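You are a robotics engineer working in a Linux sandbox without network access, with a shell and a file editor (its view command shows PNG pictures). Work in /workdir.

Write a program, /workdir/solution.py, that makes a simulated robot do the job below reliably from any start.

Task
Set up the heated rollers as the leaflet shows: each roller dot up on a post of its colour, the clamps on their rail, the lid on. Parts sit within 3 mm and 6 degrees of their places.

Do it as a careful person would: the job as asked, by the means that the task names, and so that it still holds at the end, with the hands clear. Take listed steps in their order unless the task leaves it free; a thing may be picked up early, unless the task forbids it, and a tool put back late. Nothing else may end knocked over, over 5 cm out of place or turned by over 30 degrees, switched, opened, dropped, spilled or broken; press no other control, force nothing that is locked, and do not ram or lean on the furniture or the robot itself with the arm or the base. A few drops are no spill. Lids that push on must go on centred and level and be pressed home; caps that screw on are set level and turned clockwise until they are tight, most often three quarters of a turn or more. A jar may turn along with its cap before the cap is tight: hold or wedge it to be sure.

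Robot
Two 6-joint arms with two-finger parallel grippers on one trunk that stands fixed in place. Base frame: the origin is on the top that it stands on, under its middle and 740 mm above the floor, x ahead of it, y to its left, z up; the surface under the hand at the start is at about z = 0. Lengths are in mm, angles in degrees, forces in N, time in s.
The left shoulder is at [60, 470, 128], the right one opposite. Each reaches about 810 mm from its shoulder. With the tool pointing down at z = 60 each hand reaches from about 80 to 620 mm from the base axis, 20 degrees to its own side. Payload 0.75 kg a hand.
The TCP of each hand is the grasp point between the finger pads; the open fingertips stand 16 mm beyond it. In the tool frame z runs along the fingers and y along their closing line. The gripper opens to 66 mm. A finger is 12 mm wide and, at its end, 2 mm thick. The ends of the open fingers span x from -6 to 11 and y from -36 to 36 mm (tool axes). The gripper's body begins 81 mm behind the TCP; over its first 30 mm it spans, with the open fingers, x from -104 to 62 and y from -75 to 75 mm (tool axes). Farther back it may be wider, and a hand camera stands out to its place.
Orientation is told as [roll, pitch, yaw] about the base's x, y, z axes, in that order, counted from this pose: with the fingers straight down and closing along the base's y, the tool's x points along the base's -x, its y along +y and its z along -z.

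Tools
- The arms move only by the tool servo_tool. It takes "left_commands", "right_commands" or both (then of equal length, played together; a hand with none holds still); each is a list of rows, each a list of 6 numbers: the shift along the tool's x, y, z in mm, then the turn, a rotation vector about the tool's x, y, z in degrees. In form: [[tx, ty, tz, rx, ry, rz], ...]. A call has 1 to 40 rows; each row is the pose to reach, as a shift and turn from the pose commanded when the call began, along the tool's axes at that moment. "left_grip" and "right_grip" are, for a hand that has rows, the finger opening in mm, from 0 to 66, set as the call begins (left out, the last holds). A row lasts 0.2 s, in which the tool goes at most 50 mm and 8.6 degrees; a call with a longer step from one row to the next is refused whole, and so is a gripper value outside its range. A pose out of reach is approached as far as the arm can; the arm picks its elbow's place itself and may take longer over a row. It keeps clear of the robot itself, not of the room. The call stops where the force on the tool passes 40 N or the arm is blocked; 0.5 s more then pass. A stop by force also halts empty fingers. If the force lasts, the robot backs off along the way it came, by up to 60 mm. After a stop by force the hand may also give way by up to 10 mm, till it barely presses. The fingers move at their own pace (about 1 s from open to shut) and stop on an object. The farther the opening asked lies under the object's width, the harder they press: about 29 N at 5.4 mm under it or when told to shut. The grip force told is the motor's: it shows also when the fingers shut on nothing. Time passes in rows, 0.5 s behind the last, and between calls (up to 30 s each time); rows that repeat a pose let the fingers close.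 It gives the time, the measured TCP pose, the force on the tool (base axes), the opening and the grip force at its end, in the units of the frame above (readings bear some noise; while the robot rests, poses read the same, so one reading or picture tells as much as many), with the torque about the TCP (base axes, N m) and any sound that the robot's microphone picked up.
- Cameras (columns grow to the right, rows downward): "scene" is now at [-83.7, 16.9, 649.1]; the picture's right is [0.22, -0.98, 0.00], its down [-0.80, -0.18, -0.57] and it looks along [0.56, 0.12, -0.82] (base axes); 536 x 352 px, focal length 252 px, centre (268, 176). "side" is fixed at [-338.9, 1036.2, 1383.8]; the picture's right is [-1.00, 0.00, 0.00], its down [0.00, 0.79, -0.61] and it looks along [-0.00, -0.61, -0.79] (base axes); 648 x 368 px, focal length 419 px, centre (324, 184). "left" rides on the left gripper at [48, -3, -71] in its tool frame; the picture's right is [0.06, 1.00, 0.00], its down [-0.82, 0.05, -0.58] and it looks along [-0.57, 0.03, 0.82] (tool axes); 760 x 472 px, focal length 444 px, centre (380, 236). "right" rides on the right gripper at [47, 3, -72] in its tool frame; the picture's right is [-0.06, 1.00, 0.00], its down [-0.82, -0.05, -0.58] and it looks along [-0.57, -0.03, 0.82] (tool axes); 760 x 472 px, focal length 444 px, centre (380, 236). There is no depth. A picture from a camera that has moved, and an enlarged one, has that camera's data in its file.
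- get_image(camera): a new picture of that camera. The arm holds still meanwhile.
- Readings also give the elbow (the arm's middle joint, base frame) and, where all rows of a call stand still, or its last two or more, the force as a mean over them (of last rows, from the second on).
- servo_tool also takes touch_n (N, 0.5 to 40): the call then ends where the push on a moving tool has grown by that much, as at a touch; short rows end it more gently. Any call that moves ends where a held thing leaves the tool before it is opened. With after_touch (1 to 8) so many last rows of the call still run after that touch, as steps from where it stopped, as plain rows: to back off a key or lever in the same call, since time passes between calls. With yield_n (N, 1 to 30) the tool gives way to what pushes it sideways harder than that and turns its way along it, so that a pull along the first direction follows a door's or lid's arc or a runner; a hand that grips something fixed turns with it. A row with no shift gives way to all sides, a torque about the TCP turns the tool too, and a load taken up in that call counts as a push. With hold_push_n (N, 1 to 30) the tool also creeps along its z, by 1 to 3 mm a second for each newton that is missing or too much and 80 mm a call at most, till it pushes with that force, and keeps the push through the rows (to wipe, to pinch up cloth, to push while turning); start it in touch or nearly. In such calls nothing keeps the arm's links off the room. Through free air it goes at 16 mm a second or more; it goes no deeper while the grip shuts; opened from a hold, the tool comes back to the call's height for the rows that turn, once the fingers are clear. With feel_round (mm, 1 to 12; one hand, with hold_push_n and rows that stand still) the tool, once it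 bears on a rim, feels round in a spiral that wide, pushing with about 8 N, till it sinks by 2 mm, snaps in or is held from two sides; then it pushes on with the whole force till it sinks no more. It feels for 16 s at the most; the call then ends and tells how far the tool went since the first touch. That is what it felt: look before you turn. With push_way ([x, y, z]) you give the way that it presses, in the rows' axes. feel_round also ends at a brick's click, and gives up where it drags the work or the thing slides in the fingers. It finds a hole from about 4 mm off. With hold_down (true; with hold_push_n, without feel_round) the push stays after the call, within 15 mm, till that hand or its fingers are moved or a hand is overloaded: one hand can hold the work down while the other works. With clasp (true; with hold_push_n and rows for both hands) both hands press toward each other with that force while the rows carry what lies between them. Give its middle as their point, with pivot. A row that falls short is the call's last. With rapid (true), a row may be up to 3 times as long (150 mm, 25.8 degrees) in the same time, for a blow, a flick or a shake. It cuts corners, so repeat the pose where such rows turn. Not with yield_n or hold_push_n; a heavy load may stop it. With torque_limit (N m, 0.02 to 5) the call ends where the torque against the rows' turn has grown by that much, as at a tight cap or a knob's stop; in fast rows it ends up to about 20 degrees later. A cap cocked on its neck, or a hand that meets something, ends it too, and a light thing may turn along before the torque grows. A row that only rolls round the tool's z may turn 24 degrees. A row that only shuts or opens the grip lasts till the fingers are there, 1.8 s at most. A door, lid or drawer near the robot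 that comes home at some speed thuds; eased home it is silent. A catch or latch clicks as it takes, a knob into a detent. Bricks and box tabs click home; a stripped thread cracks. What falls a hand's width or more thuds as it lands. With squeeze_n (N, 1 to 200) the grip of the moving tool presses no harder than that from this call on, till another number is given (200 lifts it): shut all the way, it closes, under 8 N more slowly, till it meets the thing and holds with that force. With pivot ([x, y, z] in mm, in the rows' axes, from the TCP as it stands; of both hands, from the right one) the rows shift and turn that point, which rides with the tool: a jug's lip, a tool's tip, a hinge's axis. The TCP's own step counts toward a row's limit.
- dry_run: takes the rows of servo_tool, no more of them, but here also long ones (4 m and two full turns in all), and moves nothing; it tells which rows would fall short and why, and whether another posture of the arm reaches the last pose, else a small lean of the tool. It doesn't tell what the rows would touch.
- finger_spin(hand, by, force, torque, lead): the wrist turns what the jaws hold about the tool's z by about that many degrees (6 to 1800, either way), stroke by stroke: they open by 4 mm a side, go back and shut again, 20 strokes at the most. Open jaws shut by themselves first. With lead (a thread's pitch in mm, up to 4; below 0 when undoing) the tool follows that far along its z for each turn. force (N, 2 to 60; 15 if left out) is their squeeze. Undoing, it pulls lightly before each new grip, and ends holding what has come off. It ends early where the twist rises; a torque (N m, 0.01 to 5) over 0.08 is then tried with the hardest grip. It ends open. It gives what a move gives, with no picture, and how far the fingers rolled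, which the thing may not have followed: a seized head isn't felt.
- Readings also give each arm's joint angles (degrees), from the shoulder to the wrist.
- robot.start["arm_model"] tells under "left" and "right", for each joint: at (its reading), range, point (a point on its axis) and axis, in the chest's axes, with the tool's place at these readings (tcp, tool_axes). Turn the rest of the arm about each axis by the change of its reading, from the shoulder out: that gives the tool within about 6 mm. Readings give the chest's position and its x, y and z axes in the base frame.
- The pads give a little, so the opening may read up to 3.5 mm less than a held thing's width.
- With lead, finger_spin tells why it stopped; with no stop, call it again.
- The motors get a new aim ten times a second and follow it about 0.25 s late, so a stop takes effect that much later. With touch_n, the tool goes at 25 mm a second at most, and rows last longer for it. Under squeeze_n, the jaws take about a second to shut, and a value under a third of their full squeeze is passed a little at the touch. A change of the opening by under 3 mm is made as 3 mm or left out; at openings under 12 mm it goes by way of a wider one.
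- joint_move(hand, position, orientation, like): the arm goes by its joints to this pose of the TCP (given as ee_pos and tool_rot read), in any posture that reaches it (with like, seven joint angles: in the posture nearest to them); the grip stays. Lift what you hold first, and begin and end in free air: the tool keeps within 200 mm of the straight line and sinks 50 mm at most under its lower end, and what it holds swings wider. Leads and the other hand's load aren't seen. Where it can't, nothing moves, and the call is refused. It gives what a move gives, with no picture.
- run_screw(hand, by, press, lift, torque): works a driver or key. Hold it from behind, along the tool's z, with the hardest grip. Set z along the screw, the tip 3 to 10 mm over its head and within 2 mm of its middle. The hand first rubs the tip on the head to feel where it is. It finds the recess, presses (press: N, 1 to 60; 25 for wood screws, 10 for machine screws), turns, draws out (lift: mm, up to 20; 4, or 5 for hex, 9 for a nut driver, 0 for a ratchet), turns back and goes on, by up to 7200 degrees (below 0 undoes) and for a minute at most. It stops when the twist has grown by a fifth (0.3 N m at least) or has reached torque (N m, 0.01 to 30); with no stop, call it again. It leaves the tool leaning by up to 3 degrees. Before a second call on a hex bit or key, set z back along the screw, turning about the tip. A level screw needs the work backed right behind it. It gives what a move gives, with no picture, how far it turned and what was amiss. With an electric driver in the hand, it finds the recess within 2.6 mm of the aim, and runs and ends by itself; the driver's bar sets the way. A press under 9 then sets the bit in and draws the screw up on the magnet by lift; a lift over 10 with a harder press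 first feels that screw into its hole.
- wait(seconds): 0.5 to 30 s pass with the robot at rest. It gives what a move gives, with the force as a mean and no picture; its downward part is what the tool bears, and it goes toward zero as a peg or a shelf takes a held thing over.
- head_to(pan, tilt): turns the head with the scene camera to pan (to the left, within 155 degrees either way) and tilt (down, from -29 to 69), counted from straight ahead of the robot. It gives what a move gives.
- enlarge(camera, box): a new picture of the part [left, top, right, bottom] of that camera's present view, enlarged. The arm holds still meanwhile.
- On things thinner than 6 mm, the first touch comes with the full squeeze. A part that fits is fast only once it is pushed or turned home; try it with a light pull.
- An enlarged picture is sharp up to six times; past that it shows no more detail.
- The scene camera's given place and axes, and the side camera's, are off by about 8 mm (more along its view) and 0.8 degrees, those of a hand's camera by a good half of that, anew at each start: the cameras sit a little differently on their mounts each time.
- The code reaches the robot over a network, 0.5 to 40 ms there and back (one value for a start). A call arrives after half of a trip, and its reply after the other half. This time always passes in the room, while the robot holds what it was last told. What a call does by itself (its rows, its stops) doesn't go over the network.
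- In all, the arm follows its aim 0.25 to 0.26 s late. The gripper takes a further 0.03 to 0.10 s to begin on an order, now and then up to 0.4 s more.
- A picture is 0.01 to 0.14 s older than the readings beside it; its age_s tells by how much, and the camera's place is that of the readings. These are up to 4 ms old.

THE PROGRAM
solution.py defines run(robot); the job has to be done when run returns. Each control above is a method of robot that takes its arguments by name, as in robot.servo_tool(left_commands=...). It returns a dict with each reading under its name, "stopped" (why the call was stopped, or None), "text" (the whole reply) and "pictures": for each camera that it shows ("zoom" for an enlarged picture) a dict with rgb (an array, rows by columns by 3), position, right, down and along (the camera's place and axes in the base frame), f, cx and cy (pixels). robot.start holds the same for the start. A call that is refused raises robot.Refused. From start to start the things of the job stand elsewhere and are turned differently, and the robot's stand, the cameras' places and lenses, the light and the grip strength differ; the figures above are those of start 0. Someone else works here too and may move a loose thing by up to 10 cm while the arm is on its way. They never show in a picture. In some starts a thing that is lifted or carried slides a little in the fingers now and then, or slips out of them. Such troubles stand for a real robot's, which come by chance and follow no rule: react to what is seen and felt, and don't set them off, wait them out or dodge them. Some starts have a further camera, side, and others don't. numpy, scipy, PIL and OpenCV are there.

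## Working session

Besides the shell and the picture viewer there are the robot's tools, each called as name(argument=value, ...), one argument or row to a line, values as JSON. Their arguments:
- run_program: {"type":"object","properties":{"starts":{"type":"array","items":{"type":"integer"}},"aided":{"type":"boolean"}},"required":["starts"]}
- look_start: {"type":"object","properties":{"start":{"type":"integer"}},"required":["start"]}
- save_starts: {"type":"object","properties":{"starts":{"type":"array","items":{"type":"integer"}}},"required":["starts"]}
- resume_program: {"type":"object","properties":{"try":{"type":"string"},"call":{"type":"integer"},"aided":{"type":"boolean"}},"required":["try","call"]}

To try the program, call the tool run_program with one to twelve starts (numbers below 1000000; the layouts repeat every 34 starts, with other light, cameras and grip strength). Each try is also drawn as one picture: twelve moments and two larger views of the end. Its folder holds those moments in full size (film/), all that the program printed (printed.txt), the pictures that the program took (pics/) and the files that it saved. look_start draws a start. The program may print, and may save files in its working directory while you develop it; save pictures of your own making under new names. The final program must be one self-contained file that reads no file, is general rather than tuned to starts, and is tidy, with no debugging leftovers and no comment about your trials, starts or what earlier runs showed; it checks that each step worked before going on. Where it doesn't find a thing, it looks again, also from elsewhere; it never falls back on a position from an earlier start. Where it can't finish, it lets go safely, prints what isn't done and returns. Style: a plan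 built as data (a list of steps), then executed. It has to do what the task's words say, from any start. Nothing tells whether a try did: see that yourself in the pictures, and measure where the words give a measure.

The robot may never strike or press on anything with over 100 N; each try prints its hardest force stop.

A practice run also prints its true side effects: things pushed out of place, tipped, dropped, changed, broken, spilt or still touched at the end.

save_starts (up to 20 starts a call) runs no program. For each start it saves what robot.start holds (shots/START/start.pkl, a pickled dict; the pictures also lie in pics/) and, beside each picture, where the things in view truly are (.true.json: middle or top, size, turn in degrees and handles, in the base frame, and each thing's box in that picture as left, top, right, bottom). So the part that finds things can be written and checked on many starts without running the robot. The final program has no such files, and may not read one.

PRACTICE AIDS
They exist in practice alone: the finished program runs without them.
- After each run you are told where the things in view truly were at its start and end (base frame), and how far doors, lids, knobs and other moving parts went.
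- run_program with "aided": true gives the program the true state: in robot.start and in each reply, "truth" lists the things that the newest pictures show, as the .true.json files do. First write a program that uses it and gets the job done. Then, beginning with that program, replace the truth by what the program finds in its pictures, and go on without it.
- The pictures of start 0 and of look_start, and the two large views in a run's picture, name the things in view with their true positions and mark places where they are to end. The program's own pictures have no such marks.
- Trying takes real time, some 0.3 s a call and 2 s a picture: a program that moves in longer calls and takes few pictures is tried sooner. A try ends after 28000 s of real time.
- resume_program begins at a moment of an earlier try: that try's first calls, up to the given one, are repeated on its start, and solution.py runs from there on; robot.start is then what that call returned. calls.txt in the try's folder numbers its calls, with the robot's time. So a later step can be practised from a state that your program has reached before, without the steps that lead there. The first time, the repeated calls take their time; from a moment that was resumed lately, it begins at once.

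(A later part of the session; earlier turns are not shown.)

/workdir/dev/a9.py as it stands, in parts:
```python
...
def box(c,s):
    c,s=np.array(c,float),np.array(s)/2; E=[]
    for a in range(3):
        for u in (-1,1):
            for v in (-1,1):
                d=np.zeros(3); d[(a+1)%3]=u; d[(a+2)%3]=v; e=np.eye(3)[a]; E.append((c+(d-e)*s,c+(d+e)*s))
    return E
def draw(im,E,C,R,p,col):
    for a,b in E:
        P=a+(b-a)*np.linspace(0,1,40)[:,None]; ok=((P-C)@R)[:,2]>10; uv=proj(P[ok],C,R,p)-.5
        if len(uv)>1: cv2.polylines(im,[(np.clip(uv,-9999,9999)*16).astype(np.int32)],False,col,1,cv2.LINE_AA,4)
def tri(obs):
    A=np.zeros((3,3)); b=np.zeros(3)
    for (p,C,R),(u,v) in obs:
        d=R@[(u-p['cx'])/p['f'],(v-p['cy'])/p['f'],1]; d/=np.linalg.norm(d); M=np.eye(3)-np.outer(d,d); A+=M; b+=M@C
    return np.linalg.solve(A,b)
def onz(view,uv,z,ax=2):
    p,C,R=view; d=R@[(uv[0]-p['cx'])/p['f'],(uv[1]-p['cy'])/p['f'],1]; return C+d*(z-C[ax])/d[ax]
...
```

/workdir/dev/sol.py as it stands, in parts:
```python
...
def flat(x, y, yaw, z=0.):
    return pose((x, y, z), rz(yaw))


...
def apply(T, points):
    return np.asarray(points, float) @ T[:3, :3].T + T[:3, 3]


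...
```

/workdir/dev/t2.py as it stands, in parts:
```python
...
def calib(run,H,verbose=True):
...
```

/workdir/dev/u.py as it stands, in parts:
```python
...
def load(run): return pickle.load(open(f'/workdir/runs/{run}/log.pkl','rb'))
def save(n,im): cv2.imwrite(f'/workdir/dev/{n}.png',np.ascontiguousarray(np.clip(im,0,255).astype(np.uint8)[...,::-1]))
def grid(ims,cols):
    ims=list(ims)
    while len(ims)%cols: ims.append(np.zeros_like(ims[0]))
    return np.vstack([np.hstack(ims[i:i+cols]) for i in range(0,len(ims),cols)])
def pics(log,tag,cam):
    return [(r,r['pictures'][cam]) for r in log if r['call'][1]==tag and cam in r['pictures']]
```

```bash
cd /workdir && cat src/20_model.py; ls dev; cat dev/u.py dev/lib0.py dev/t2.py dev/a9.py
```

```text
# ---------------------------------------------------------------- the arms' geometry and its errors

UPPER_ARM, ELBOW_OFFSET, FOREARM, HAND = 300., 60., 300., 199.8
TOOL_AT_ZERO = np.array([[0., 0, 1], [0, 1, 0], [-1, 0, 0]])
TOOL_DOWN = np.diag([-1., 1., -1.])

# What is unknown about an arm: joint offsets, flex under its weight, the seat of its base, the camera's mount.
ARM_SIGMA = np.r_[1, 1, 1.5, 2.5, 2.5, 2.5, 0.1, 0.1, 3, 3, 2, 0.3, 0.3, 0.3, 5, 5, 6, 0.6, 0.6, 0.6]
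JITTER_SIGMA = (0.45, 0.45, 0.45, 0.12, 0.12, 0.22)
SCENE_SIGMA = (8, 8, 10, 0.9, 0.9, 0.9)


def tool_pose(position, yaw, lean=0.):
    """The tool pointing down with its camera looking toward yaw, its fingers leaning that way by lean."""
    return pose(position, rz(yaw) @ ry(-lean) @ TOOL_DOWN)


def weight_torques(q):
    """Roughly the arm's weight about the shoulder and the elbow, in N m."""
    slope = q[1] + q[2] - np.pi / 2
    elbow = 3.5 * np.cos(slope) + 0.66 * (np.cos(slope) * np.cos(q[4]) - np.sin(slope) * np.sin(q[4]) * np.cos(q[3]))
    return np.array([elbow + 5.7 * np.sin(q[1] + 0.2), elbow])


class Chain:
    """One arm's kinematics, as drawn and with its errors."""

    def __init__(self, shoulder):
        self.shoulder = np.array(shoulder, float)

    def links(self, q):
        """The elbow's and wrist's places and the tool's pose."""
        waist = rz(q[0])
        elbow = self.shoulder + waist @ ry(q[1]) @ [ELBOW_OFFSET, 0, UPPER_ARM]
        forearm = waist @ ry(q[1] + q[2] - np.pi / 2)
        wrist = elbow + FOREARM * forearm[:, 0]
        R = forearm @ rx(q[3]) @ ry(q[4]) @ rx(q[5]) @ TOOL_AT_ZERO
        return elbow, wrist, pose(wrist + HAND * R[:, 2], R)

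    def forward(self, q):
        return self.links(q)[2]

    def inverse(self, T):
        """The joint angles with the elbow up; the arm is stretched out if T is beyond its reach."""
        w = T[:3, 3] - HAND * T[:3, 2] - self.shoulder
        out = np.hypot(w[0], w[1])
        upper, bend = np.hypot(UPPER_ARM, ELBOW_OFFSET), np.arctan2(ELBOW_OFFSET, UPPER_ARM)
        span = min(max(np.hypot(out, w[2]), 20.), upper + FOREARM - 1e-3)
        waist = np.arctan2(w[1], w[0])
        lift = (np.pi / 2 - bend - np.arctan2(w[2], out)
                - np.arccos((upper ** 2 + span ** 2 - FOREARM ** 2) / (2 * upper * span)))
        fold = np.pi + bend - np.arccos((upper ** 2 + FOREARM ** 2 - span ** 2) / (2 * upper * FOREARM))
        N = (rz(waist) @ ry(lift + fold - np.pi / 2)).T @ T[:3, :3] @ TOOL_AT_ZERO.T
        return np.array([waist, lift, fold, np.arctan2(N[1, 0], -N[2, 0]), np.arccos(min(N[0, 0], 1)),
                         np.arctan2(N[0, 1], N[0, 2])])

    @staticmethod
    def offsets(q, errors):
        return (errors[:6] + np.r_[0, errors[6:8] * (weight_torques(q) - [6, 3.5]), 0, 0, 0]) * DEG

    def seat(self, errors):
        return nudge(pose(self.shoulder), errors[8:14]) @ pose(-self.shoulder)

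    def true_pose(self, q, errors):
        """Where the tool truly is when the joints read q."""
        return self.seat(errors) @ self.forward(q + self.offsets(q, errors))

    def reading_for(self, T, errors):
        """What the joints read when the tool truly is at T."""
        q = self.inverse(inv(self.seat(errors)) @ T)
        return q - self.offsets(q, errors)


class Belief:
    """A joint Gaussian over named vectors, corrected by an iterated Kalman step that discounts outliers."""

    def __init__(self):
        self.mean, self.cov, self.slots = np.zeros(0), np.zeros((0, 0)), {}

    def __getitem__(self, name):
        return self.mean[self.slots[name]]

    def put(self, name, mean, sigma):
        if name not in self.slots:
            self.slots[name] = len(self.mean) + np.arange(len(mean))
            self.mean, self.cov = np.r_[self.mean, mean], np.pad(self.cov, (0, len(mean)))
        slot = self.slots[name]
        self.mean[slot] = mean
        self.cov[slot], self.cov[:, slot] = 0, 0
        self.loosen(name, sigma)

    def loosen(self, name, sigma):
        self.cov[self.slots[name], self.slots[name]] += np.square(sigma)

    def solve(self, names, misses):
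        """The corrected mean and covariance; misses gives, from a dict of values, one row in sigmas per sighting."""
        slots = np.concatenate([self.slots[name] for name in names])
        cuts = np.cumsum([len(self.slots[name]) for name in names])[:-1]

        def at(x):
            return misses(dict(zip(names, np.split(x, cuts))))

        prior, mean = self.mean[slots], self.mean
        for step in range(8):
            x = mean[slots]
            miss = at(x)
            if step in (0, 1, 2, 4):
                slope = np.stack([(at(x + 1e-3 * e) - miss).ravel() / 1e-3 for e in np.eye(len(x))], 1)
            noise = np.repeat(1 + (step > 1) * (miss ** 2).sum(1) / 6, miss.shape[1])
            cross = self.cov[:, slots] @ slope.T
            gain = np.linalg.solve(slope @ cross[slots] + np.diag(noise), cross.T).T
            mean = self.mean - gain @ (miss.ravel() + slope @ (prior - x))
        cov = self.cov - gain @ cross.T
        return mean, (cov + cov.T) / 2


def match_points(seen, known, alike, gate, tolerance):
    """Pairs (seen, known) of plane points that agree after one small shift and turn.

    Points are complex numbers; seen[i, j] is mark i on the level of known point j.
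    """
    apart = np.where(alike, np.abs(seen - known), np.inf)
    best, best_score = [], 0
    for i, j in np.argwhere(apart < gate):
        moved = known + seen[i, j] - known[j]
        for slack in (2, 1.4, 1):
            gap = np.where(alike, np.abs(seen - moved), np.inf)
            rows = np.flatnonzero(gap.min(1) < slack * tolerance)
            columns = gap[rows].argmin(1)
            if len(rows) >= 3:
                a, b = known[columns], seen[rows, columns]
                spin = np.vdot(a - a.mean(), b - b.mean()) / (np.vdot(a - a.mean(), a - a.mean()) + 1e-9)
                if abs(spin - 1) < 0.2:
                    moved = b.mean() + spin * (known - a.mean())
        score = (1 - (gap[rows, columns] / tolerance) ** 2 / 2).sum() - apart[i, j] / gate
        if score > best_score:
            best, best_score = list(zip(rows, columns)), score
    return best


a1.py
a10.py
a11.py
a12.py
a2.py
a3.py
a4.py
a5.py
a6.py
a7.py
a8.py
a9.py
e1.py
e2.py
e3.py
g.png
g2.png
grid.py
heatviews.pkl
hv2.pkl
kin.py
lib0.py
m0.png
m1.png
mont.py
mount_004_start13.pkl
mount_004_start15.pkl
mount_004_start3.pkl
pnp_004_start13.pkl
pnp_004_start15.pkl
pnp_004_start3.pkl
sol.py
t1.py
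t2.py
tab.py
u.py
import pickle, numpy as np, cv2
from scipy.spatial.transform import Rotation as Rot
from scipy.optimize import least_squares
np.set_printoptions(precision=2, suppress=True, linewidth=180)
R0 = np.diag([-1., 1., -1.])
def rpy2R(rpy): return Rot.from_euler('xyz', rpy, degrees=True).as_matrix() @ R0
def camR(p):
    M=np.c_[p['right'],p['down'],p['along']]; U,_,V=np.linalg.svd(M); return U@V
def proj(X,C,R,p):
    q=(np.asarray(X,float)-C)@R
    return np.stack([p['f']*q[...,0]/q[...,2]+p['cx'],p['f']*q[...,1]/q[...,2]+p['cy']],-1)
def load(run): return pickle.load(open(f'/workdir/runs/{run}/log.pkl','rb'))
def save(n,im): cv2.imwrite(f'/workdir/dev/{n}.png',np.ascontiguousarray(np.clip(im,0,255).astype(np.uint8)[...,::-1]))
def grid(ims,cols):
    ims=list(ims)
    while len(ims)%cols: ims.append(np.zeros_like(ims[0]))
    return np.vstack([np.hstack(ims[i:i+cols]) for i in range(0,len(ims),cols)])
def pics(log,tag,cam):
    return [(r,r['pictures'][cam]) for r in log if r['call'][1]==tag and cam in r['pictures']]
import pickle, time
import numpy as np
from scipy.spatial.transform import Rotation as Rot
R0 = np.diag([-1., 1., -1.])
def rpy2R(rpy): return Rot.from_euler('xyz', rpy, degrees=True).as_matrix() @ R0
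def R2rpy(R): return Rot.from_matrix(R @ R0).as_euler('xyz', degrees=True)
def down(yaw, lean=0.0):
    return Rot.from_euler('z', yaw, degrees=True).as_matrix() @ Rot.from_euler('y', -lean, degrees=True).as_matrix() @ R0
class B:
    def __init__(s, robot):
        s.r = robot; s.last = dict(robot.start); s.log = []
    def call(s, name, tag='', **kw):
        r = getattr(s.r, name)(**kw)
        s.last.update({k: v for k, v in r.items()})
        rec = {k: v for k, v in s.last.items() if k not in ('arm_model',)}
        rec['pictures'] = r.get('pictures', {})
        rec['call'] = (name, tag, kw)
        s.log.append(rec)
        return r
    def pose(s, h): return np.array(s.last[h + '_ee_pos']), rpy2R(s.last[h + '_tool_rot'])
    def rel(s, h, dp, dR=None, step=30., astep=6., hold=0, **kw):
        p, R = s.pose(h)
        t = R.T @ np.asarray(dp, float)
        w = np.zeros(3) if dR is None else Rot.from_matrix(R.T @ dR @ R).as_rotvec(degrees=True)
        n = int(max(1, np.ceil(np.linalg.norm(t) / step), np.ceil(np.linalg.norm(w) / astep)))
        rows = [list(np.r_[t, w] * (i + 1) / n) for i in range(n)]
        rows += [rows[-1]] * hold
        return s.call('servo_tool', **{h + '_commands': rows}, **kw)
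    def goto(s, h, P, Rt, **kw):
        p, R = s.pose(h)
        r = s.rel(h, np.asarray(P) - p, Rt @ R.T, **kw)
        p, R = s.pose(h)
        print(h, 'goto', np.round(P, 1), 'err', np.round(p - P, 1), np.round(Rot.from_matrix(R @ Rt.T).as_rotvec(degrees=True), 1), 'F', r[h + '_force'], r['stopped'], 't', r['time_s'], list(r['pictures']))
        return r
    def pic(s, cam, tag=''): return s.call('get_image', tag, camera=cam)['pictures'][cam]
    def save(s): pickle.dump(s.log, open('log.pkl', 'wb'))
from sol import *
from u import load,pics,save,grid,rpy2R
import pickle,time
np.set_printoptions(precision=2,suppress=True,linewidth=200)
def calib(run,H,verbose=True):
    L=load(run); B=Belief(); B.put('heater',np.array(H,float),(1,1,1)); st=L[0]; mounts={}; gains={}; ch={}
    T0=[t for t in st['truth'] if 'hair' in t['name'] and t['tilt']==0]
    for k,t in enumerate(T0): B.put(k,np.array(t['centre'][:2]+[64.]),(5,5,2.5))
    def read(r,h): return pose(r[h+'_ee_pos'],rpy2R(r[h+'_tool_rot']))
    for h in ('right','left'):
        B.put(h,np.zeros(20),ARM_SIGMA); ch[h]=Chain([60,470 if h=='left' else -470,128]); mounts[h]=inv(read(st,h))@camera_pose(st['pictures'][h]); gains[h]=white_balance(st['pictures'][h])
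    def camf(h,r,e): return ch[h].true_pose(ch[h].inverse(read(r,h)),e)@nudge(mounts[h],e[14:])
    for h in ('right','left'):
        for n,(r,p) in enumerate(pics(L,'tray',h)[::3]+pics(L,'heat',h)):
            t0=time.time(); B.put('j',np.zeros(6),JITTER_SIGMA); v=View(p,camf(h,r,B[h]),gains[h]); ms=find_rings(v,H,190)+find_dots(v)
            lm=[(True,c,'heater',np.array([x,y,DECK_Z+.2])) for c,x,y in POSTS]+[(False,t['name'].split()[1],k,None) for k,t in enumerate(T0)]
            def pts(val,ls): return np.array([apply(flat(val['heater'][0],val['heater'][1],val['heater'][2]*DEG),l[3]) if l[0] else val[l[2]] for l in ls])
            X=pts(B,lm); seen=np.array([[complex(*v.on_level(m.pixel,x[2])[:2]) for x in X] for m in ms]); alike=np.array([[m.ring==l[0] and m.colour==l[1] for l in lm] for m in ms])
            pr=match_points(seen,X[:,0]+1j*X[:,1],alike,45,10 if n<2 else 5)
            ls=[lm[j] for i,j in pr]; uv=np.array([ms[i].pixel for i,j in pr]); names=[h,'j','heater']+[l[2] for l in ls if not l[0]]
            def mis(val): return (v.project(pts(val,ls),nudge(camf(h,r,val[h]),val['j']))-uv)/.3
            pre=np.median(np.linalg.norm(mis(B),axis=1))*.3; B.mean,B.cov=B.solve(names,mis); e=np.linalg.norm(mis(B),axis=1)*.3
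            if verbose and n<6 or e.max()>1.5: print(h,n,len(ms),len(pr),'pre %.1f post %.2f max %.2f'%(pre,np.median(e),e.max()),'j',B['j'],'%.2fs'%(time.time()-t0))
        print(B[h])
    print(B['heater'],np.array([B[k][2] for k in range(len(T0))]))
    return B,camf,mounts,gains
if __name__=='__main__':
    calib('004_start13',(346,-47,180)); calib('004_start15',(317,50,98),False); calib('004_start3',(339,-35,-3),False)
from u import *
views,zv=pickle.load(open('hv2.pkl','rb'))
def box(c,s):
    c,s=np.array(c,float),np.array(s)/2; E=[]
    for a in range(3):
        for u in (-1,1):
            for v in (-1,1):
                d=np.zeros(3); d[(a+1)%3]=u; d[(a+2)%3]=v; e=np.eye(3)[a]; E.append((c+(d-e)*s,c+(d+e)*s))
    return E
def draw(im,E,C,R,p,col):
    for a,b in E:
        P=a+(b-a)*np.linspace(0,1,40)[:,None]; ok=((P-C)@R)[:,2]>10; uv=proj(P[ok],C,R,p)-.5
        if len(uv)>1: cv2.polylines(im,[(np.clip(uv,-9999,9999)*16).astype(np.int32)],False,col,1,cv2.LINE_AA,4)
def tri(obs):
    A=np.zeros((3,3)); b=np.zeros(3)
    for (p,C,R),(u,v) in obs:
        d=R@[(u-p['cx'])/p['f'],(v-p['cy'])/p['f'],1]; d/=np.linalg.norm(d); M=np.eye(3)-np.outer(d,d); A+=M; b+=M@C
    return np.linalg.solve(A,b)
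def onz(view,uv,z,ax=2):
    p,C,R=view; d=R@[(uv[0]-p['cx'])/p['f'],(uv[1]-p['cy'])/p['f'],1]; return C+d*(z-C[ax])/d[ax]
if __name__=='__main__':
    print(zv[0][0]['rgb'].shape)
    ims=[]
    for p,C,R in zv+[views[2]]:
        im=p['rgb'].copy()
        draw(im,box([114,0,56],[23,124,16]),C,R,p,(255,0,0))
        for y in (-62,-31,0,31,62): draw(im,box([114,y,58],[26,3,20]),C,R,p,(0,255,0))
        draw(im,box([0,0,44],[276,138,8]),C,R,p,(0,0,255)); draw(im,box([0,0,20],[286,146,40]),C,R,p,(0,255,255))
        for (x,y,r) in [(53,43,9),(53,1,7),(57,-38.9,5)]:
            a=np.linspace(0,6.283,30)
            for z in (48,91): P=np.c_[x+r*np.cos(a),y+r*np.sin(a),z+0*a]; draw(im,list(zip(P[:-1],P[1:])),C,R,p,(255,255,0))
        ims.append(cv2.resize(im,(760,472)))
    save('g',grid(ims,2))
```

```bash
cd /workdir && cat dev/e3.py; ls start0/pics shots/0 shots/0/pics; cat shots/0/pics/000_scene.true.json | head -60
```

```text
def run(robot):
    b = B(robot)
    b.log.append(dict(robot.start, call=('start','',{})))
    def mv(h,P,R):
        for i in range(2):
            p,R_=b.pose(h); r=b.rel(h,np.array(P)-p,R@R_.T)
            if r['stopped']: print(P,r['stopped'])
    def aim(h,T,yaw,lean,dist,tag,off=20):
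        R=down(yaw,lean); d=R@np.array([-np.sin(np.radians(off)),0,np.cos(np.radians(off))])
        C=np.array(T)-d*dist; P=C-R@np.array([47,0,-72]); mv(h,P,R); p=b.pic(h,tag); print(P.round())
        b.call('enlarge',tag+'z',camera=h,box=[253,40,507,198])
    b.call('enlarge','sc',camera='scene',box=[245,165,325,220])
    b.call('enlarge','sc',camera='scene',box=[135,120,225,220])
    mv('right',[300,-330,260],down(20))
    aim('right',[339,-383,23],-15,35,170,'clamp')
    mv('right',[300,-400,200],down(20))
    aim('right',[339,-383,23],75,40,170,'clamp')
    aim('right',[339,-383,23],75,0,190,'clamp',off=14)
    mv('right',[250,-300,260],down(60))
    aim('right',[230,-47,60],90,40,220,'rail')
    aim('right',[230,-47,60],90,0,210,'rail',off=14)
    aim('right',[230,-60,60],20,35,190,'rail')
    mv('right',[250,-250,260],down(60)); mv('right',[330,-400,260],down(0))
    mv('left',[330,330,300],down(-30))
    for yaw,lean,d in ((-30,0,320),(-70,30,300),(10,30,280),(-120,10,260)):
        aim('left',[350,300,100],yaw,lean,d,'lid')
    b.save()
shots/0:
pics
start.pkl

shots/0/pics:
000_left.json
000_left.png
000_left.true.json
000_right.json
000_right.png
000_right.true.json
000_scene.json
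000_scene.png
000_scene.true.json
000_side.json
000_side.png
000_side.true.json

start0/pics:
000_left.json
000_left.png
000_right.json
000_right.png
000_scene.json
000_scene.png
000_side.json
000_side.png
{"time_s": 0.0, "things": [{"name": "roller heater", "centre": [329.0, 140.0, 47.0], "size": [286.0, 148.0, 94.0], "yaw": 89.0, "tilt": 0, "foot_top_z": [0.0, 94.0], "box": [207, 142, 313, 208]}, {"name": "large purple hair roller", "centre": [281.0, -185.0, 35.0], "size": [33.0, 33.0, 62.0], "yaw": 90.0, "tilt": 0, "foot_top_z": [4.0, 66.0], "box": [366, 195, 387, 217]}, {"name": "large purple hair roller", "centre": [397.0, -235.0, 35.0], "size": [33.0, 33.0, 62.0], "yaw": 90.0, "tilt": 0, "foot_top_z": [4.0, 66.0], "box": [383, 164, 404, 185]}, {"name": "large purple hair roller", "centre": [339.0, -285.0, 35.0], "size": [33.0, 33.0, 62.0], "yaw": 90.0, "tilt": 0, "foot_top_z": [4.0, 66.0], "box": [402, 184, 425, 205]}, {"name": "large purple hair roller", "centre": [455.0, -335.0, 35.0], "size": [33.0, 33.0, 62.0], "yaw": 90.0, "tilt": 0, "foot_top_z": [4.0, 66.0], "box": [417, 154, 439, 175]}, {"name": "medium pink hair roller", "centre": [455.0, -185.0, 35.0], "size": [27.0, 27.0, 62.0], "yaw": 90.0, "tilt": 0, "foot_top_z": [4.0, 66.0], "box": [367, 147, 383, 166]}, {"name": "medium pink hair roller", "centre": [339.0, -235.0, 35.0], "size": [27.0, 27.0, 62.0], "yaw": 90.0, "tilt": 0, "foot_top_z": [4.0, 66.0], "box": [385, 181, 404, 201]}, {"name": "medium pink hair roller", "centre": [397.0, -285.0, 35.0], "size": [27.0, 27.0, 62.0], "yaw": 90.0, "tilt": 0, "foot_top_z": [4.0, 66.0], "box": [402, 168, 421, 187]}, {"name": "medium pink hair roller", "centre": [128.0, -263.0, 31.0], "size": [27.0, 27.0, 62.0], "yaw": 52.0, "tilt": 0, "foot_top_z": [0.0, 62.0], "box":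 [400, 262, 424, 281]}, {"name": "small teal hair roller", "centre": [339.0, -185.0, 35.0], "size": [21.0, 21.0, 62.0], "yaw": 90.0, "tilt": 0, "foot_top_z": [4.0, 66.0], "box": [368, 179, 384, 197]}, {"name": "small teal hair roller", "centre": [455.0, -235.0, 35.0], "size": [21.0, 21.0, 62.0], "yaw": 90.0, "tilt": 0, "foot_top_z": [4.0, 66.0], "box": [385, 150, 400, 168]}, {"name": "small teal hair roller", "centre": [133.0, -325.0, 31.0], "size": [21.0, 21.0, 62.0], "yaw": -175.0, "tilt": 0, "foot_top_z": [0.0, 62.0], "box": [428, 267, 453, 283]}, {"name": "small teal hair roller", "centre": [397.0, -335.0, 35.0], "size": [21.0, 21.0, 62.0], "yaw": 90.0, "tilt": 0, "foot_top_z": [4.0, 66.0], "box": [421, 172, 440, 189]}, {"name": "small teal hair roller", "centre": [397.0, -185.0, 35.0], "size": [21.0, 21.0, 62.0], "yaw": 90.0, "tilt": 0, "foot_top_z": [4.0, 66.0], "box": [368, 163, 383, 180]}, {"name": "yellow roller clamp", "centre": [191.0, -275.0, 19.0], "size": [30.0, 26.0, 38.0], "yaw": -62.0, "tilt": 0, "foot_top_z": [0.0, 38.0], "box": [401, 242, 420, 257]}, {"name": "yellow roller clamp", "centre": [339.0, -383.0, 23.0], "size": [30.0, 26.0, 38.0], "yaw": -15.0, "tilt": 0, "foot_top_z": [4.0, 42.0], "box": [440, 198, 457, 213]}]}
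```

View /workdir/start0/pics/000_scene.png

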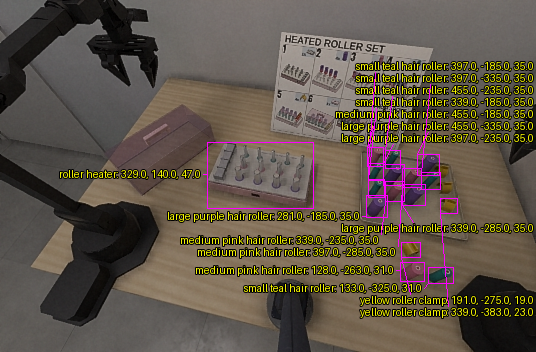

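```bash
cd /workdir/dev && cat > m1.py <<'E'
from u import *
L=load('005_start13')
ps=pics(L,'lid','left'); 
save('g',grid([p['rgb'] for r,p in ps],2))
for r,p in ps: print(r['left_ee_pos'],r['left_tool_rot'])
print([ (r['call'][1],list(r['pictures'])) for r in L if r['pictures']])
E
python m1.py
```

```text
[295.2, 330.8, 329.2] [-0.1, 0.1, -30.0]
[297.7, 444.1, 253.0] [-0.6, -30.3, -69.8]
[213.9, 273.9, 241.2] [0.0, -29.9, 9.7]
[386.0, 362.5, 262.4] [-0.3, -10.0, -120.2]
[('', ['scene', 'right', 'left', 'side']), ('sc', ['zoom']), ('sc', ['zoom']), ('clamp', ['right']), ('clampz', ['zoom']), ('clamp', ['right']), ('clampz', ['zoom']), ('clamp', ['right']), ('clampz', ['zoom']), ('rail', ['right']), ('railz', ['zoom']), ('rail', ['right']), ('railz', ['zoom']), ('rail', ['right']), ('railz', ['zoom']), ('lid', ['left']), ('lidz', ['zoom']), ('lid', ['left']), ('lidz', ['zoom']), ('lid', ['left']), ('lidz', ['zoom']), ('lid', ['left']), ('lidz', ['zoom'])]
```

View /workdir/dev/g.png

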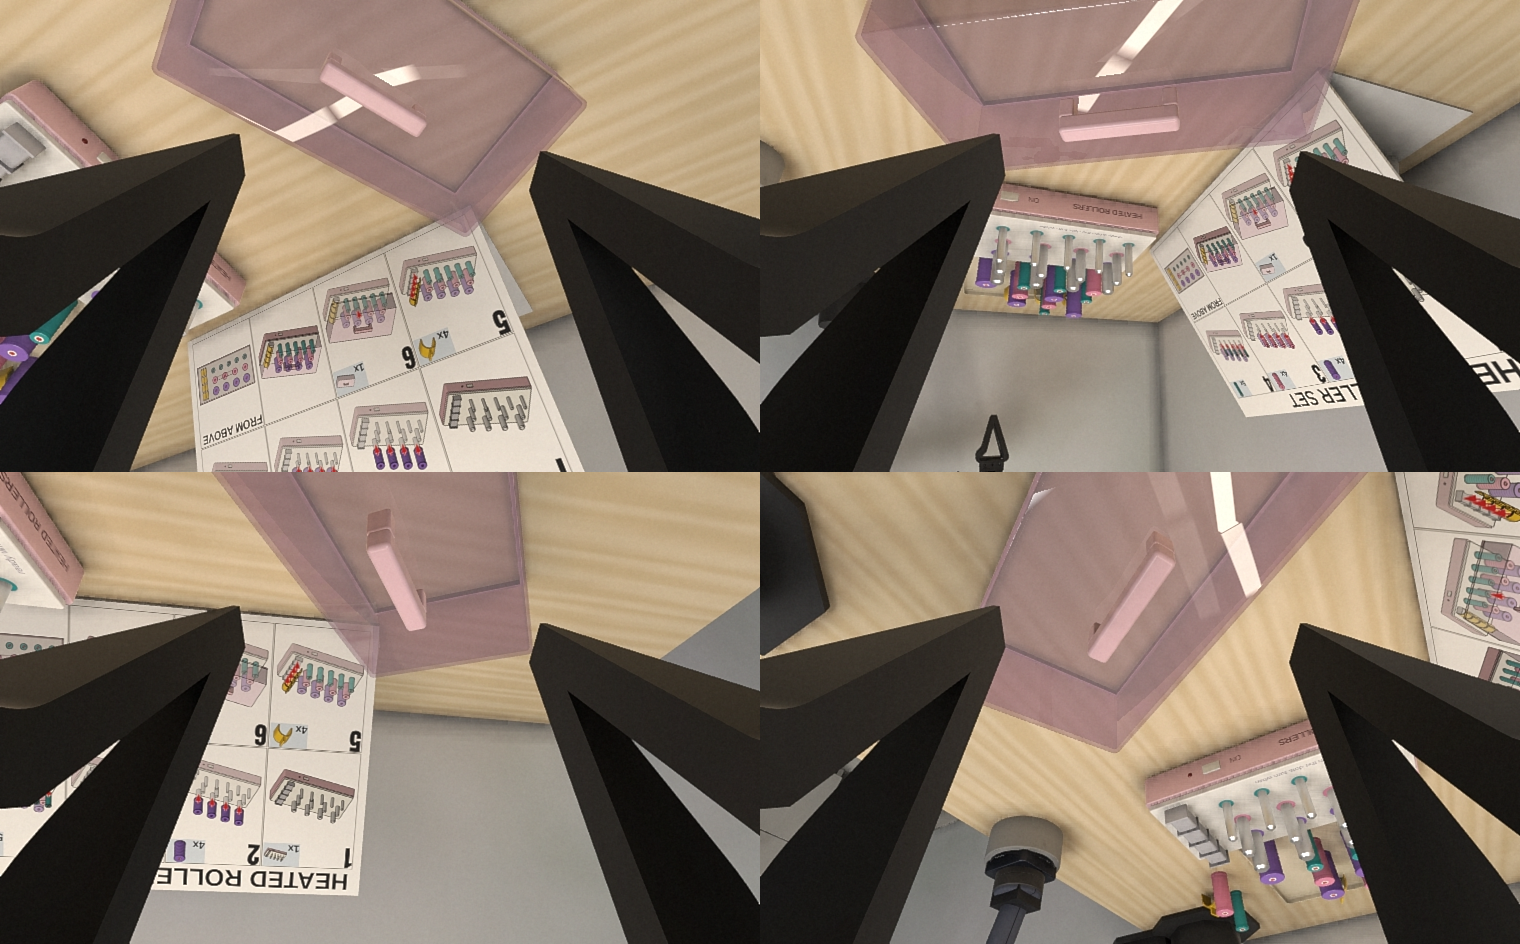

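```bash
cd /workdir/dev && cat > m2.py <<'E'
from t2 import *
from a9 import tri,onz,box,draw
B,camf,mounts,gains=calib('004_start13',(346,-47,180),False)
L=load('005_start13')
ps=pics(L,'lid','left')
V=[]
for r,p in ps:
    C=camf('left',r,B['left']); V.append((p,C[:3,3],C[:3,:3]))
VR=[]
for tag in ('clamp','rail'):
  for r,p in pics(L,tag,'right'):
    C=camf('right',r,B['right']); VR.append((p,C[:3,3],C[:3,:3]))
pickle.dump((V,VR,gains,mounts,B['left'],B['right']),open('lidv.pkl','wb'))
def T(**k): 
    return tri([(V[int(i[1])],uv) for i,uv in k.items()])
print('top corner A',T(v0=(152,70),v3=(1118-760,752-472)))
print('top corner far',T(v0=(465,237),v2=(372,678-472)))
print('top corner far2',T(v0=(587,103),v2=(530,653-472)))
print('bottom inner A',onz(V[0],(190,43),0),onz(V[3],(1115-760,692-472),0))
print('bottom inner',onz(V[0],(457,191),0),onz(V[0],(551,75),0),onz(V[1],(984-760,104),0),onz(V[1],(1293-760,70),0),onz(V[2],(372,612-472),0),onz(V[2],(521,582-472),0))
print('handle',T(v0=(326,69),v1=(1061-760,135),v2=(380,545-472),v3=(1098-760,657-472)),T(v0=(420,131),v1=(1178-760,125),v2=(415,627-472),v3=(1162-760,551-472)))
print('leaflet foot',onz(V[0],(190,342),0),onz(V[0],(470,219),0),onz(V[2],(378,626-472),0))
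print('leaflet top',T(v2=(359,895-472),v1=(1500-760,250)))
E
python m2.py
```

```text
[-0.47 -0.01 -0.19  1.38  0.54 -2.38 -0.01 -0.    0.65 -0.77  0.57  0.06  0.2  -0.04 -0.26  2.32  9.21  0.16 -0.29 -0.19]
[-0.43 -0.43  0.81  0.07 -2.44  3.11  0.01  0.01 -1.78  2.18  0.99  0.11 -0.11 -0.04 -0.31 -2.55 -2.94 -0.15  0.16  0.29]
[346.1  -47.33 179.46] [66.16 66.09 66.12 65.94 66.08 66.11 66.05 62.13 66.07 66.03 64.   66.12 66.07]
top corner A [253.33 162.15  75.24]
top corner far [502.59 295.78  78.38]
top corner far2 [435.92 424.17  76.28]
bottom inner A [253.78 164.41   0.  ] [252.25 165.66   0.  ]
bottom inner [503.67 299.08   0.  ] [436.45 421.3    0.  ] [254.82 162.56   0.  ] [505.89 294.56   0.  ] [504.6  293.97   0.  ] [435.99 423.85   0.  ]
handle [309.96 276.74 105.05] [378.69 311.94 104.68]
leaflet foot [ 537.41 -118.01    0.  ] [543.77 296.46   0.  ] [527.72 303.37   0.  ]
leaflet top [604.8  323.85 222.4 ]
```

```bash
cd /workdir/dev && cat > m3.py <<'E'
from sol import *
from u import *
from a9 import tri,onz,box,draw
V,VR,gains,mounts,eL,eR=pickle.load(open('lidv.pkl','rb'))
L=load('005_start13'); Z=[p for r,p in pics(L,'lidz','zoom')]
T=flat(344.6,293.0,np.radians(27.9))
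def E(c,s): return [(apply(T,a),apply(T,b)) for a,b in box(c,s)]
ims=[]
for (p,C,R),z in zip(V,Z):
    for q in (p,):
        im=cv2.resize(q['rgb'],None,fx=2,fy=2,interpolation=cv2.INTER_CUBIC); qq=dict(f=q['f']*2,cx=q['cx']*2,cy=q['cy']*2)
        draw(im,E([0,0,38],[284,146,76]),C,R,qq,(255,0,0))
        draw(im,E([0,0,100],[80,12,10]),C,R,qq,(0,0,255))
        ims.append(im[:640,250:1250])
save('g',grid(ims,2))
save('g2',grid([z['rgb'] for z in Z],2))
E
python m3.py
```

```text
(no output)
```

View /workdir/dev/g.png

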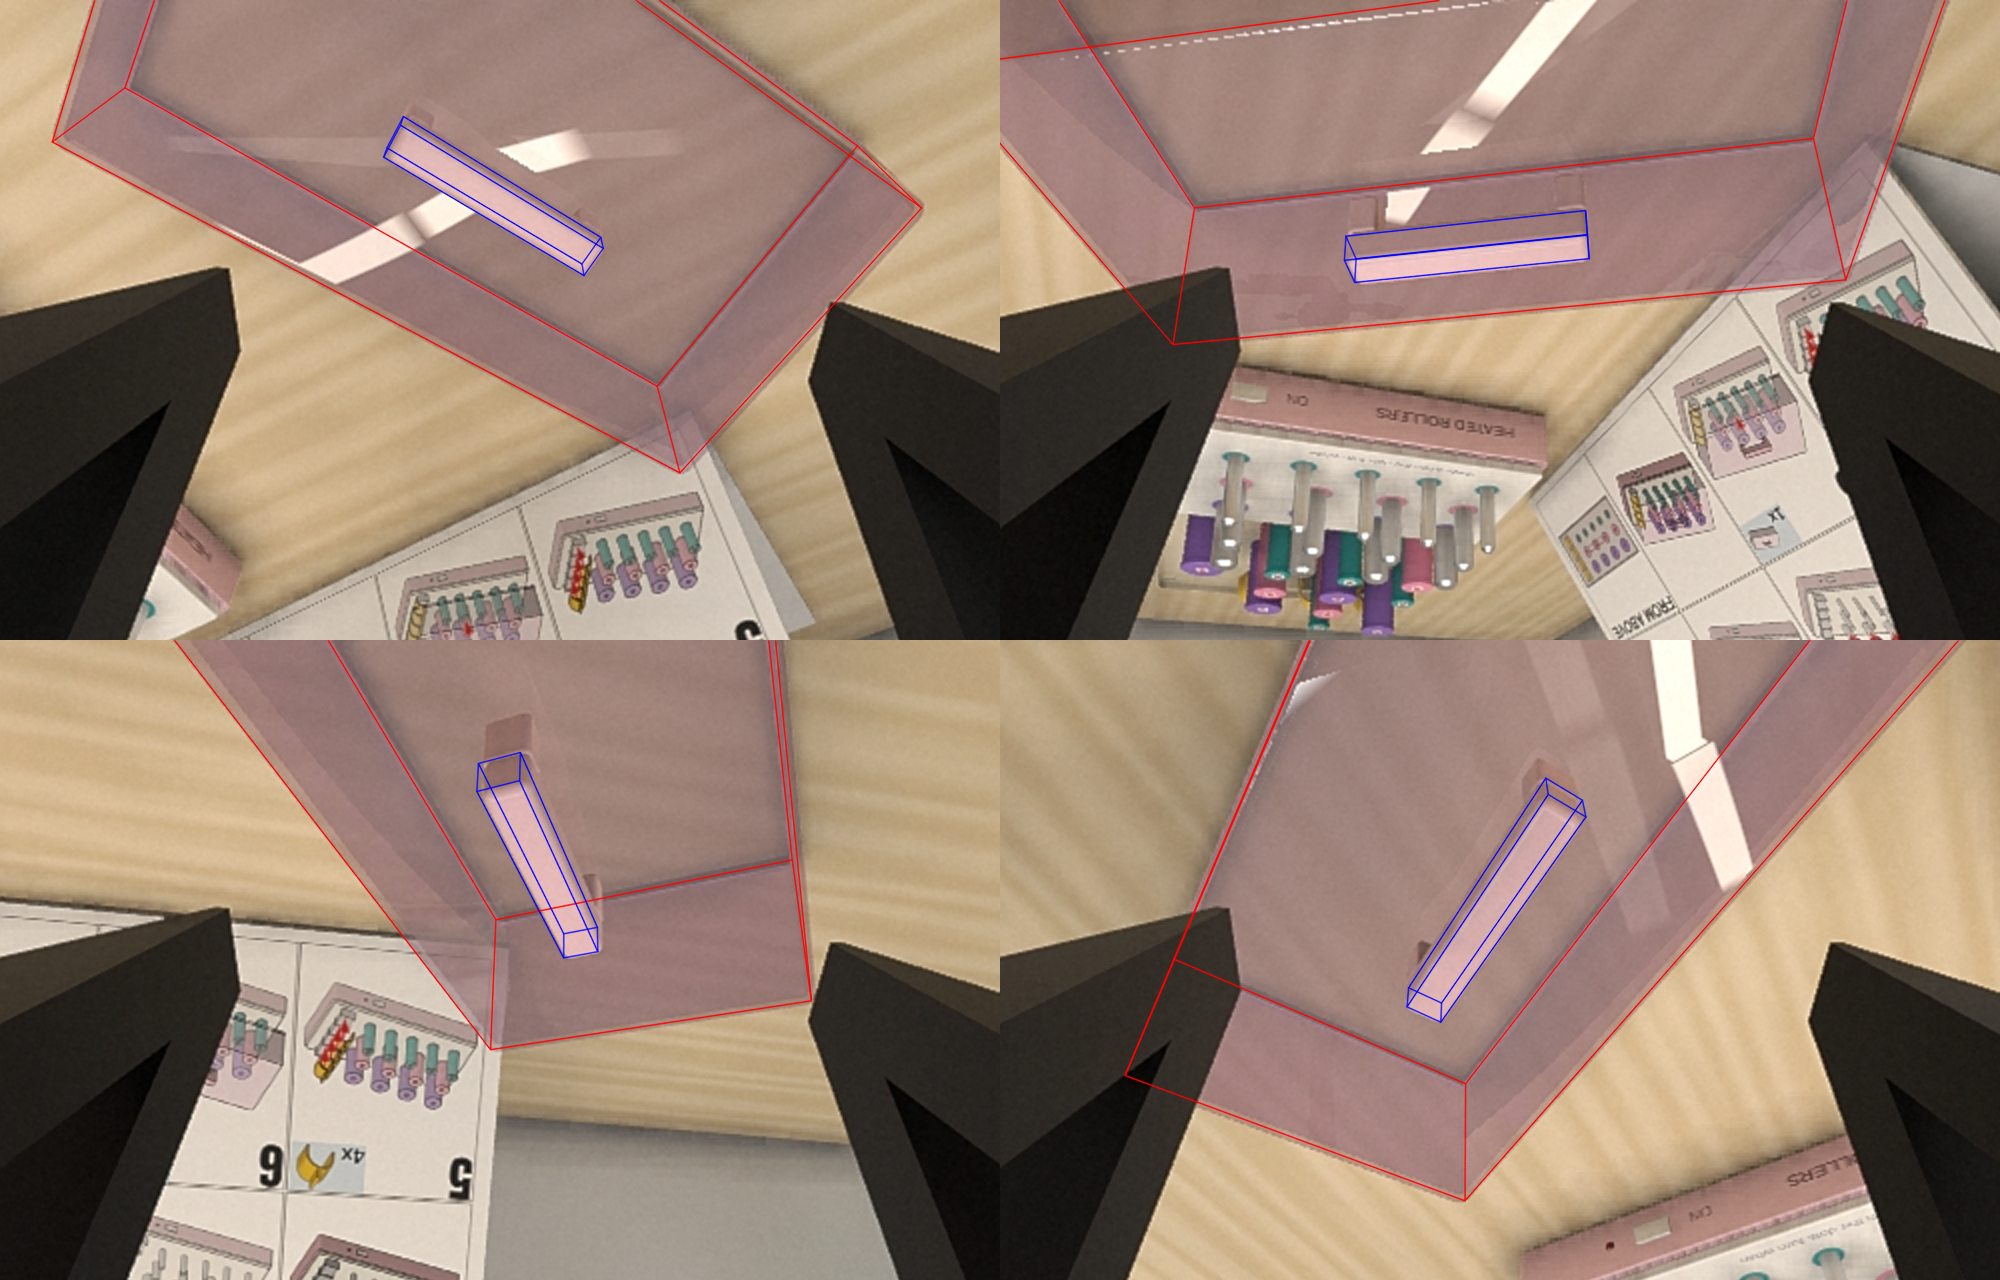

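View /workdir/dev/g2.png

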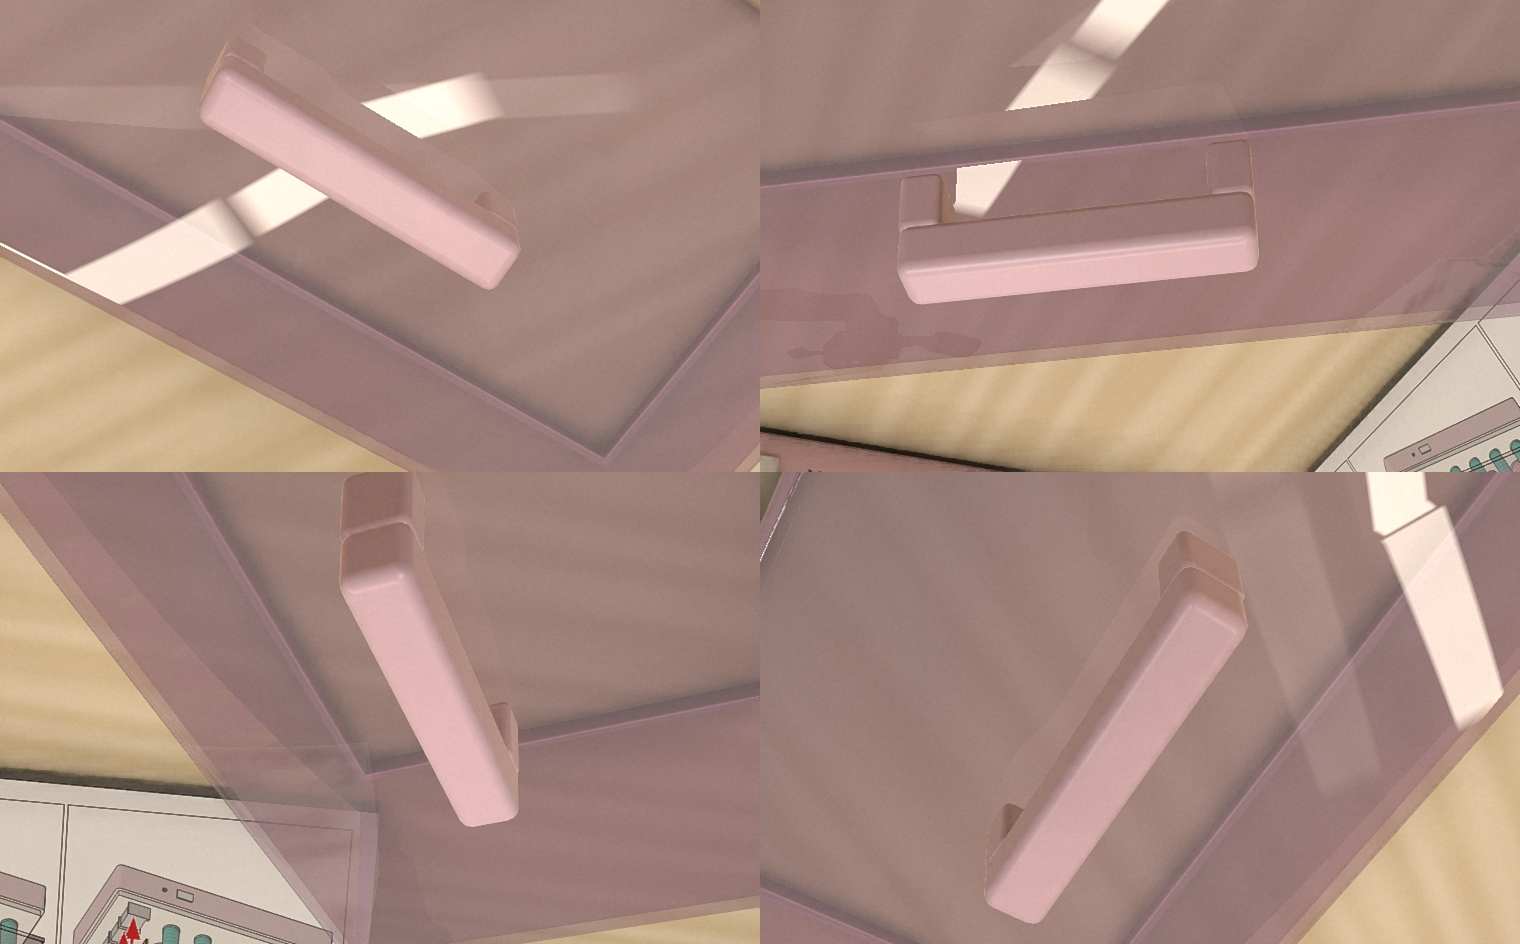

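```bash
cd /workdir/dev && cat > m4.py <<'E'
from sol import *
from u import *
from a9 import tri,onz,box,draw
V,VR,gains,mounts,eL,eR=pickle.load(open('lidv.pkl','rb'))
print(onz(V[1],(1153-760,247),0),onz(V[0],(190,342),0),onz(V[0],(470,219),0),onz(V[2],(378,154),0), onz(V[0],(466,206),0))
print(onz(V[1],(1245-760,417),-118,1),onz(V[2],(359,423),303,1))
ims=[]
for s in range(20):
    st=pickle.load(open(f'/workdir/shots/{s}/start.pkl','rb')); p=st['pictures']['scene']
    im=p['rgb'].copy(); cv2.putText(im,str(s),(5,20),0,.7,(255,255,0),2); ims.append(im)
save('g',grid(ims,4))
E
python m4.py
```

```text
[ 536.03 -104.29    0.  ] [ 537.41 -118.01    0.  ] [543.77 296.46   0.  ] [527.72 303.37   0.  ] [525.82 299.6    0.  ]
[ 684.5  -118.    262.31] [606.74 303.   264.57]
```

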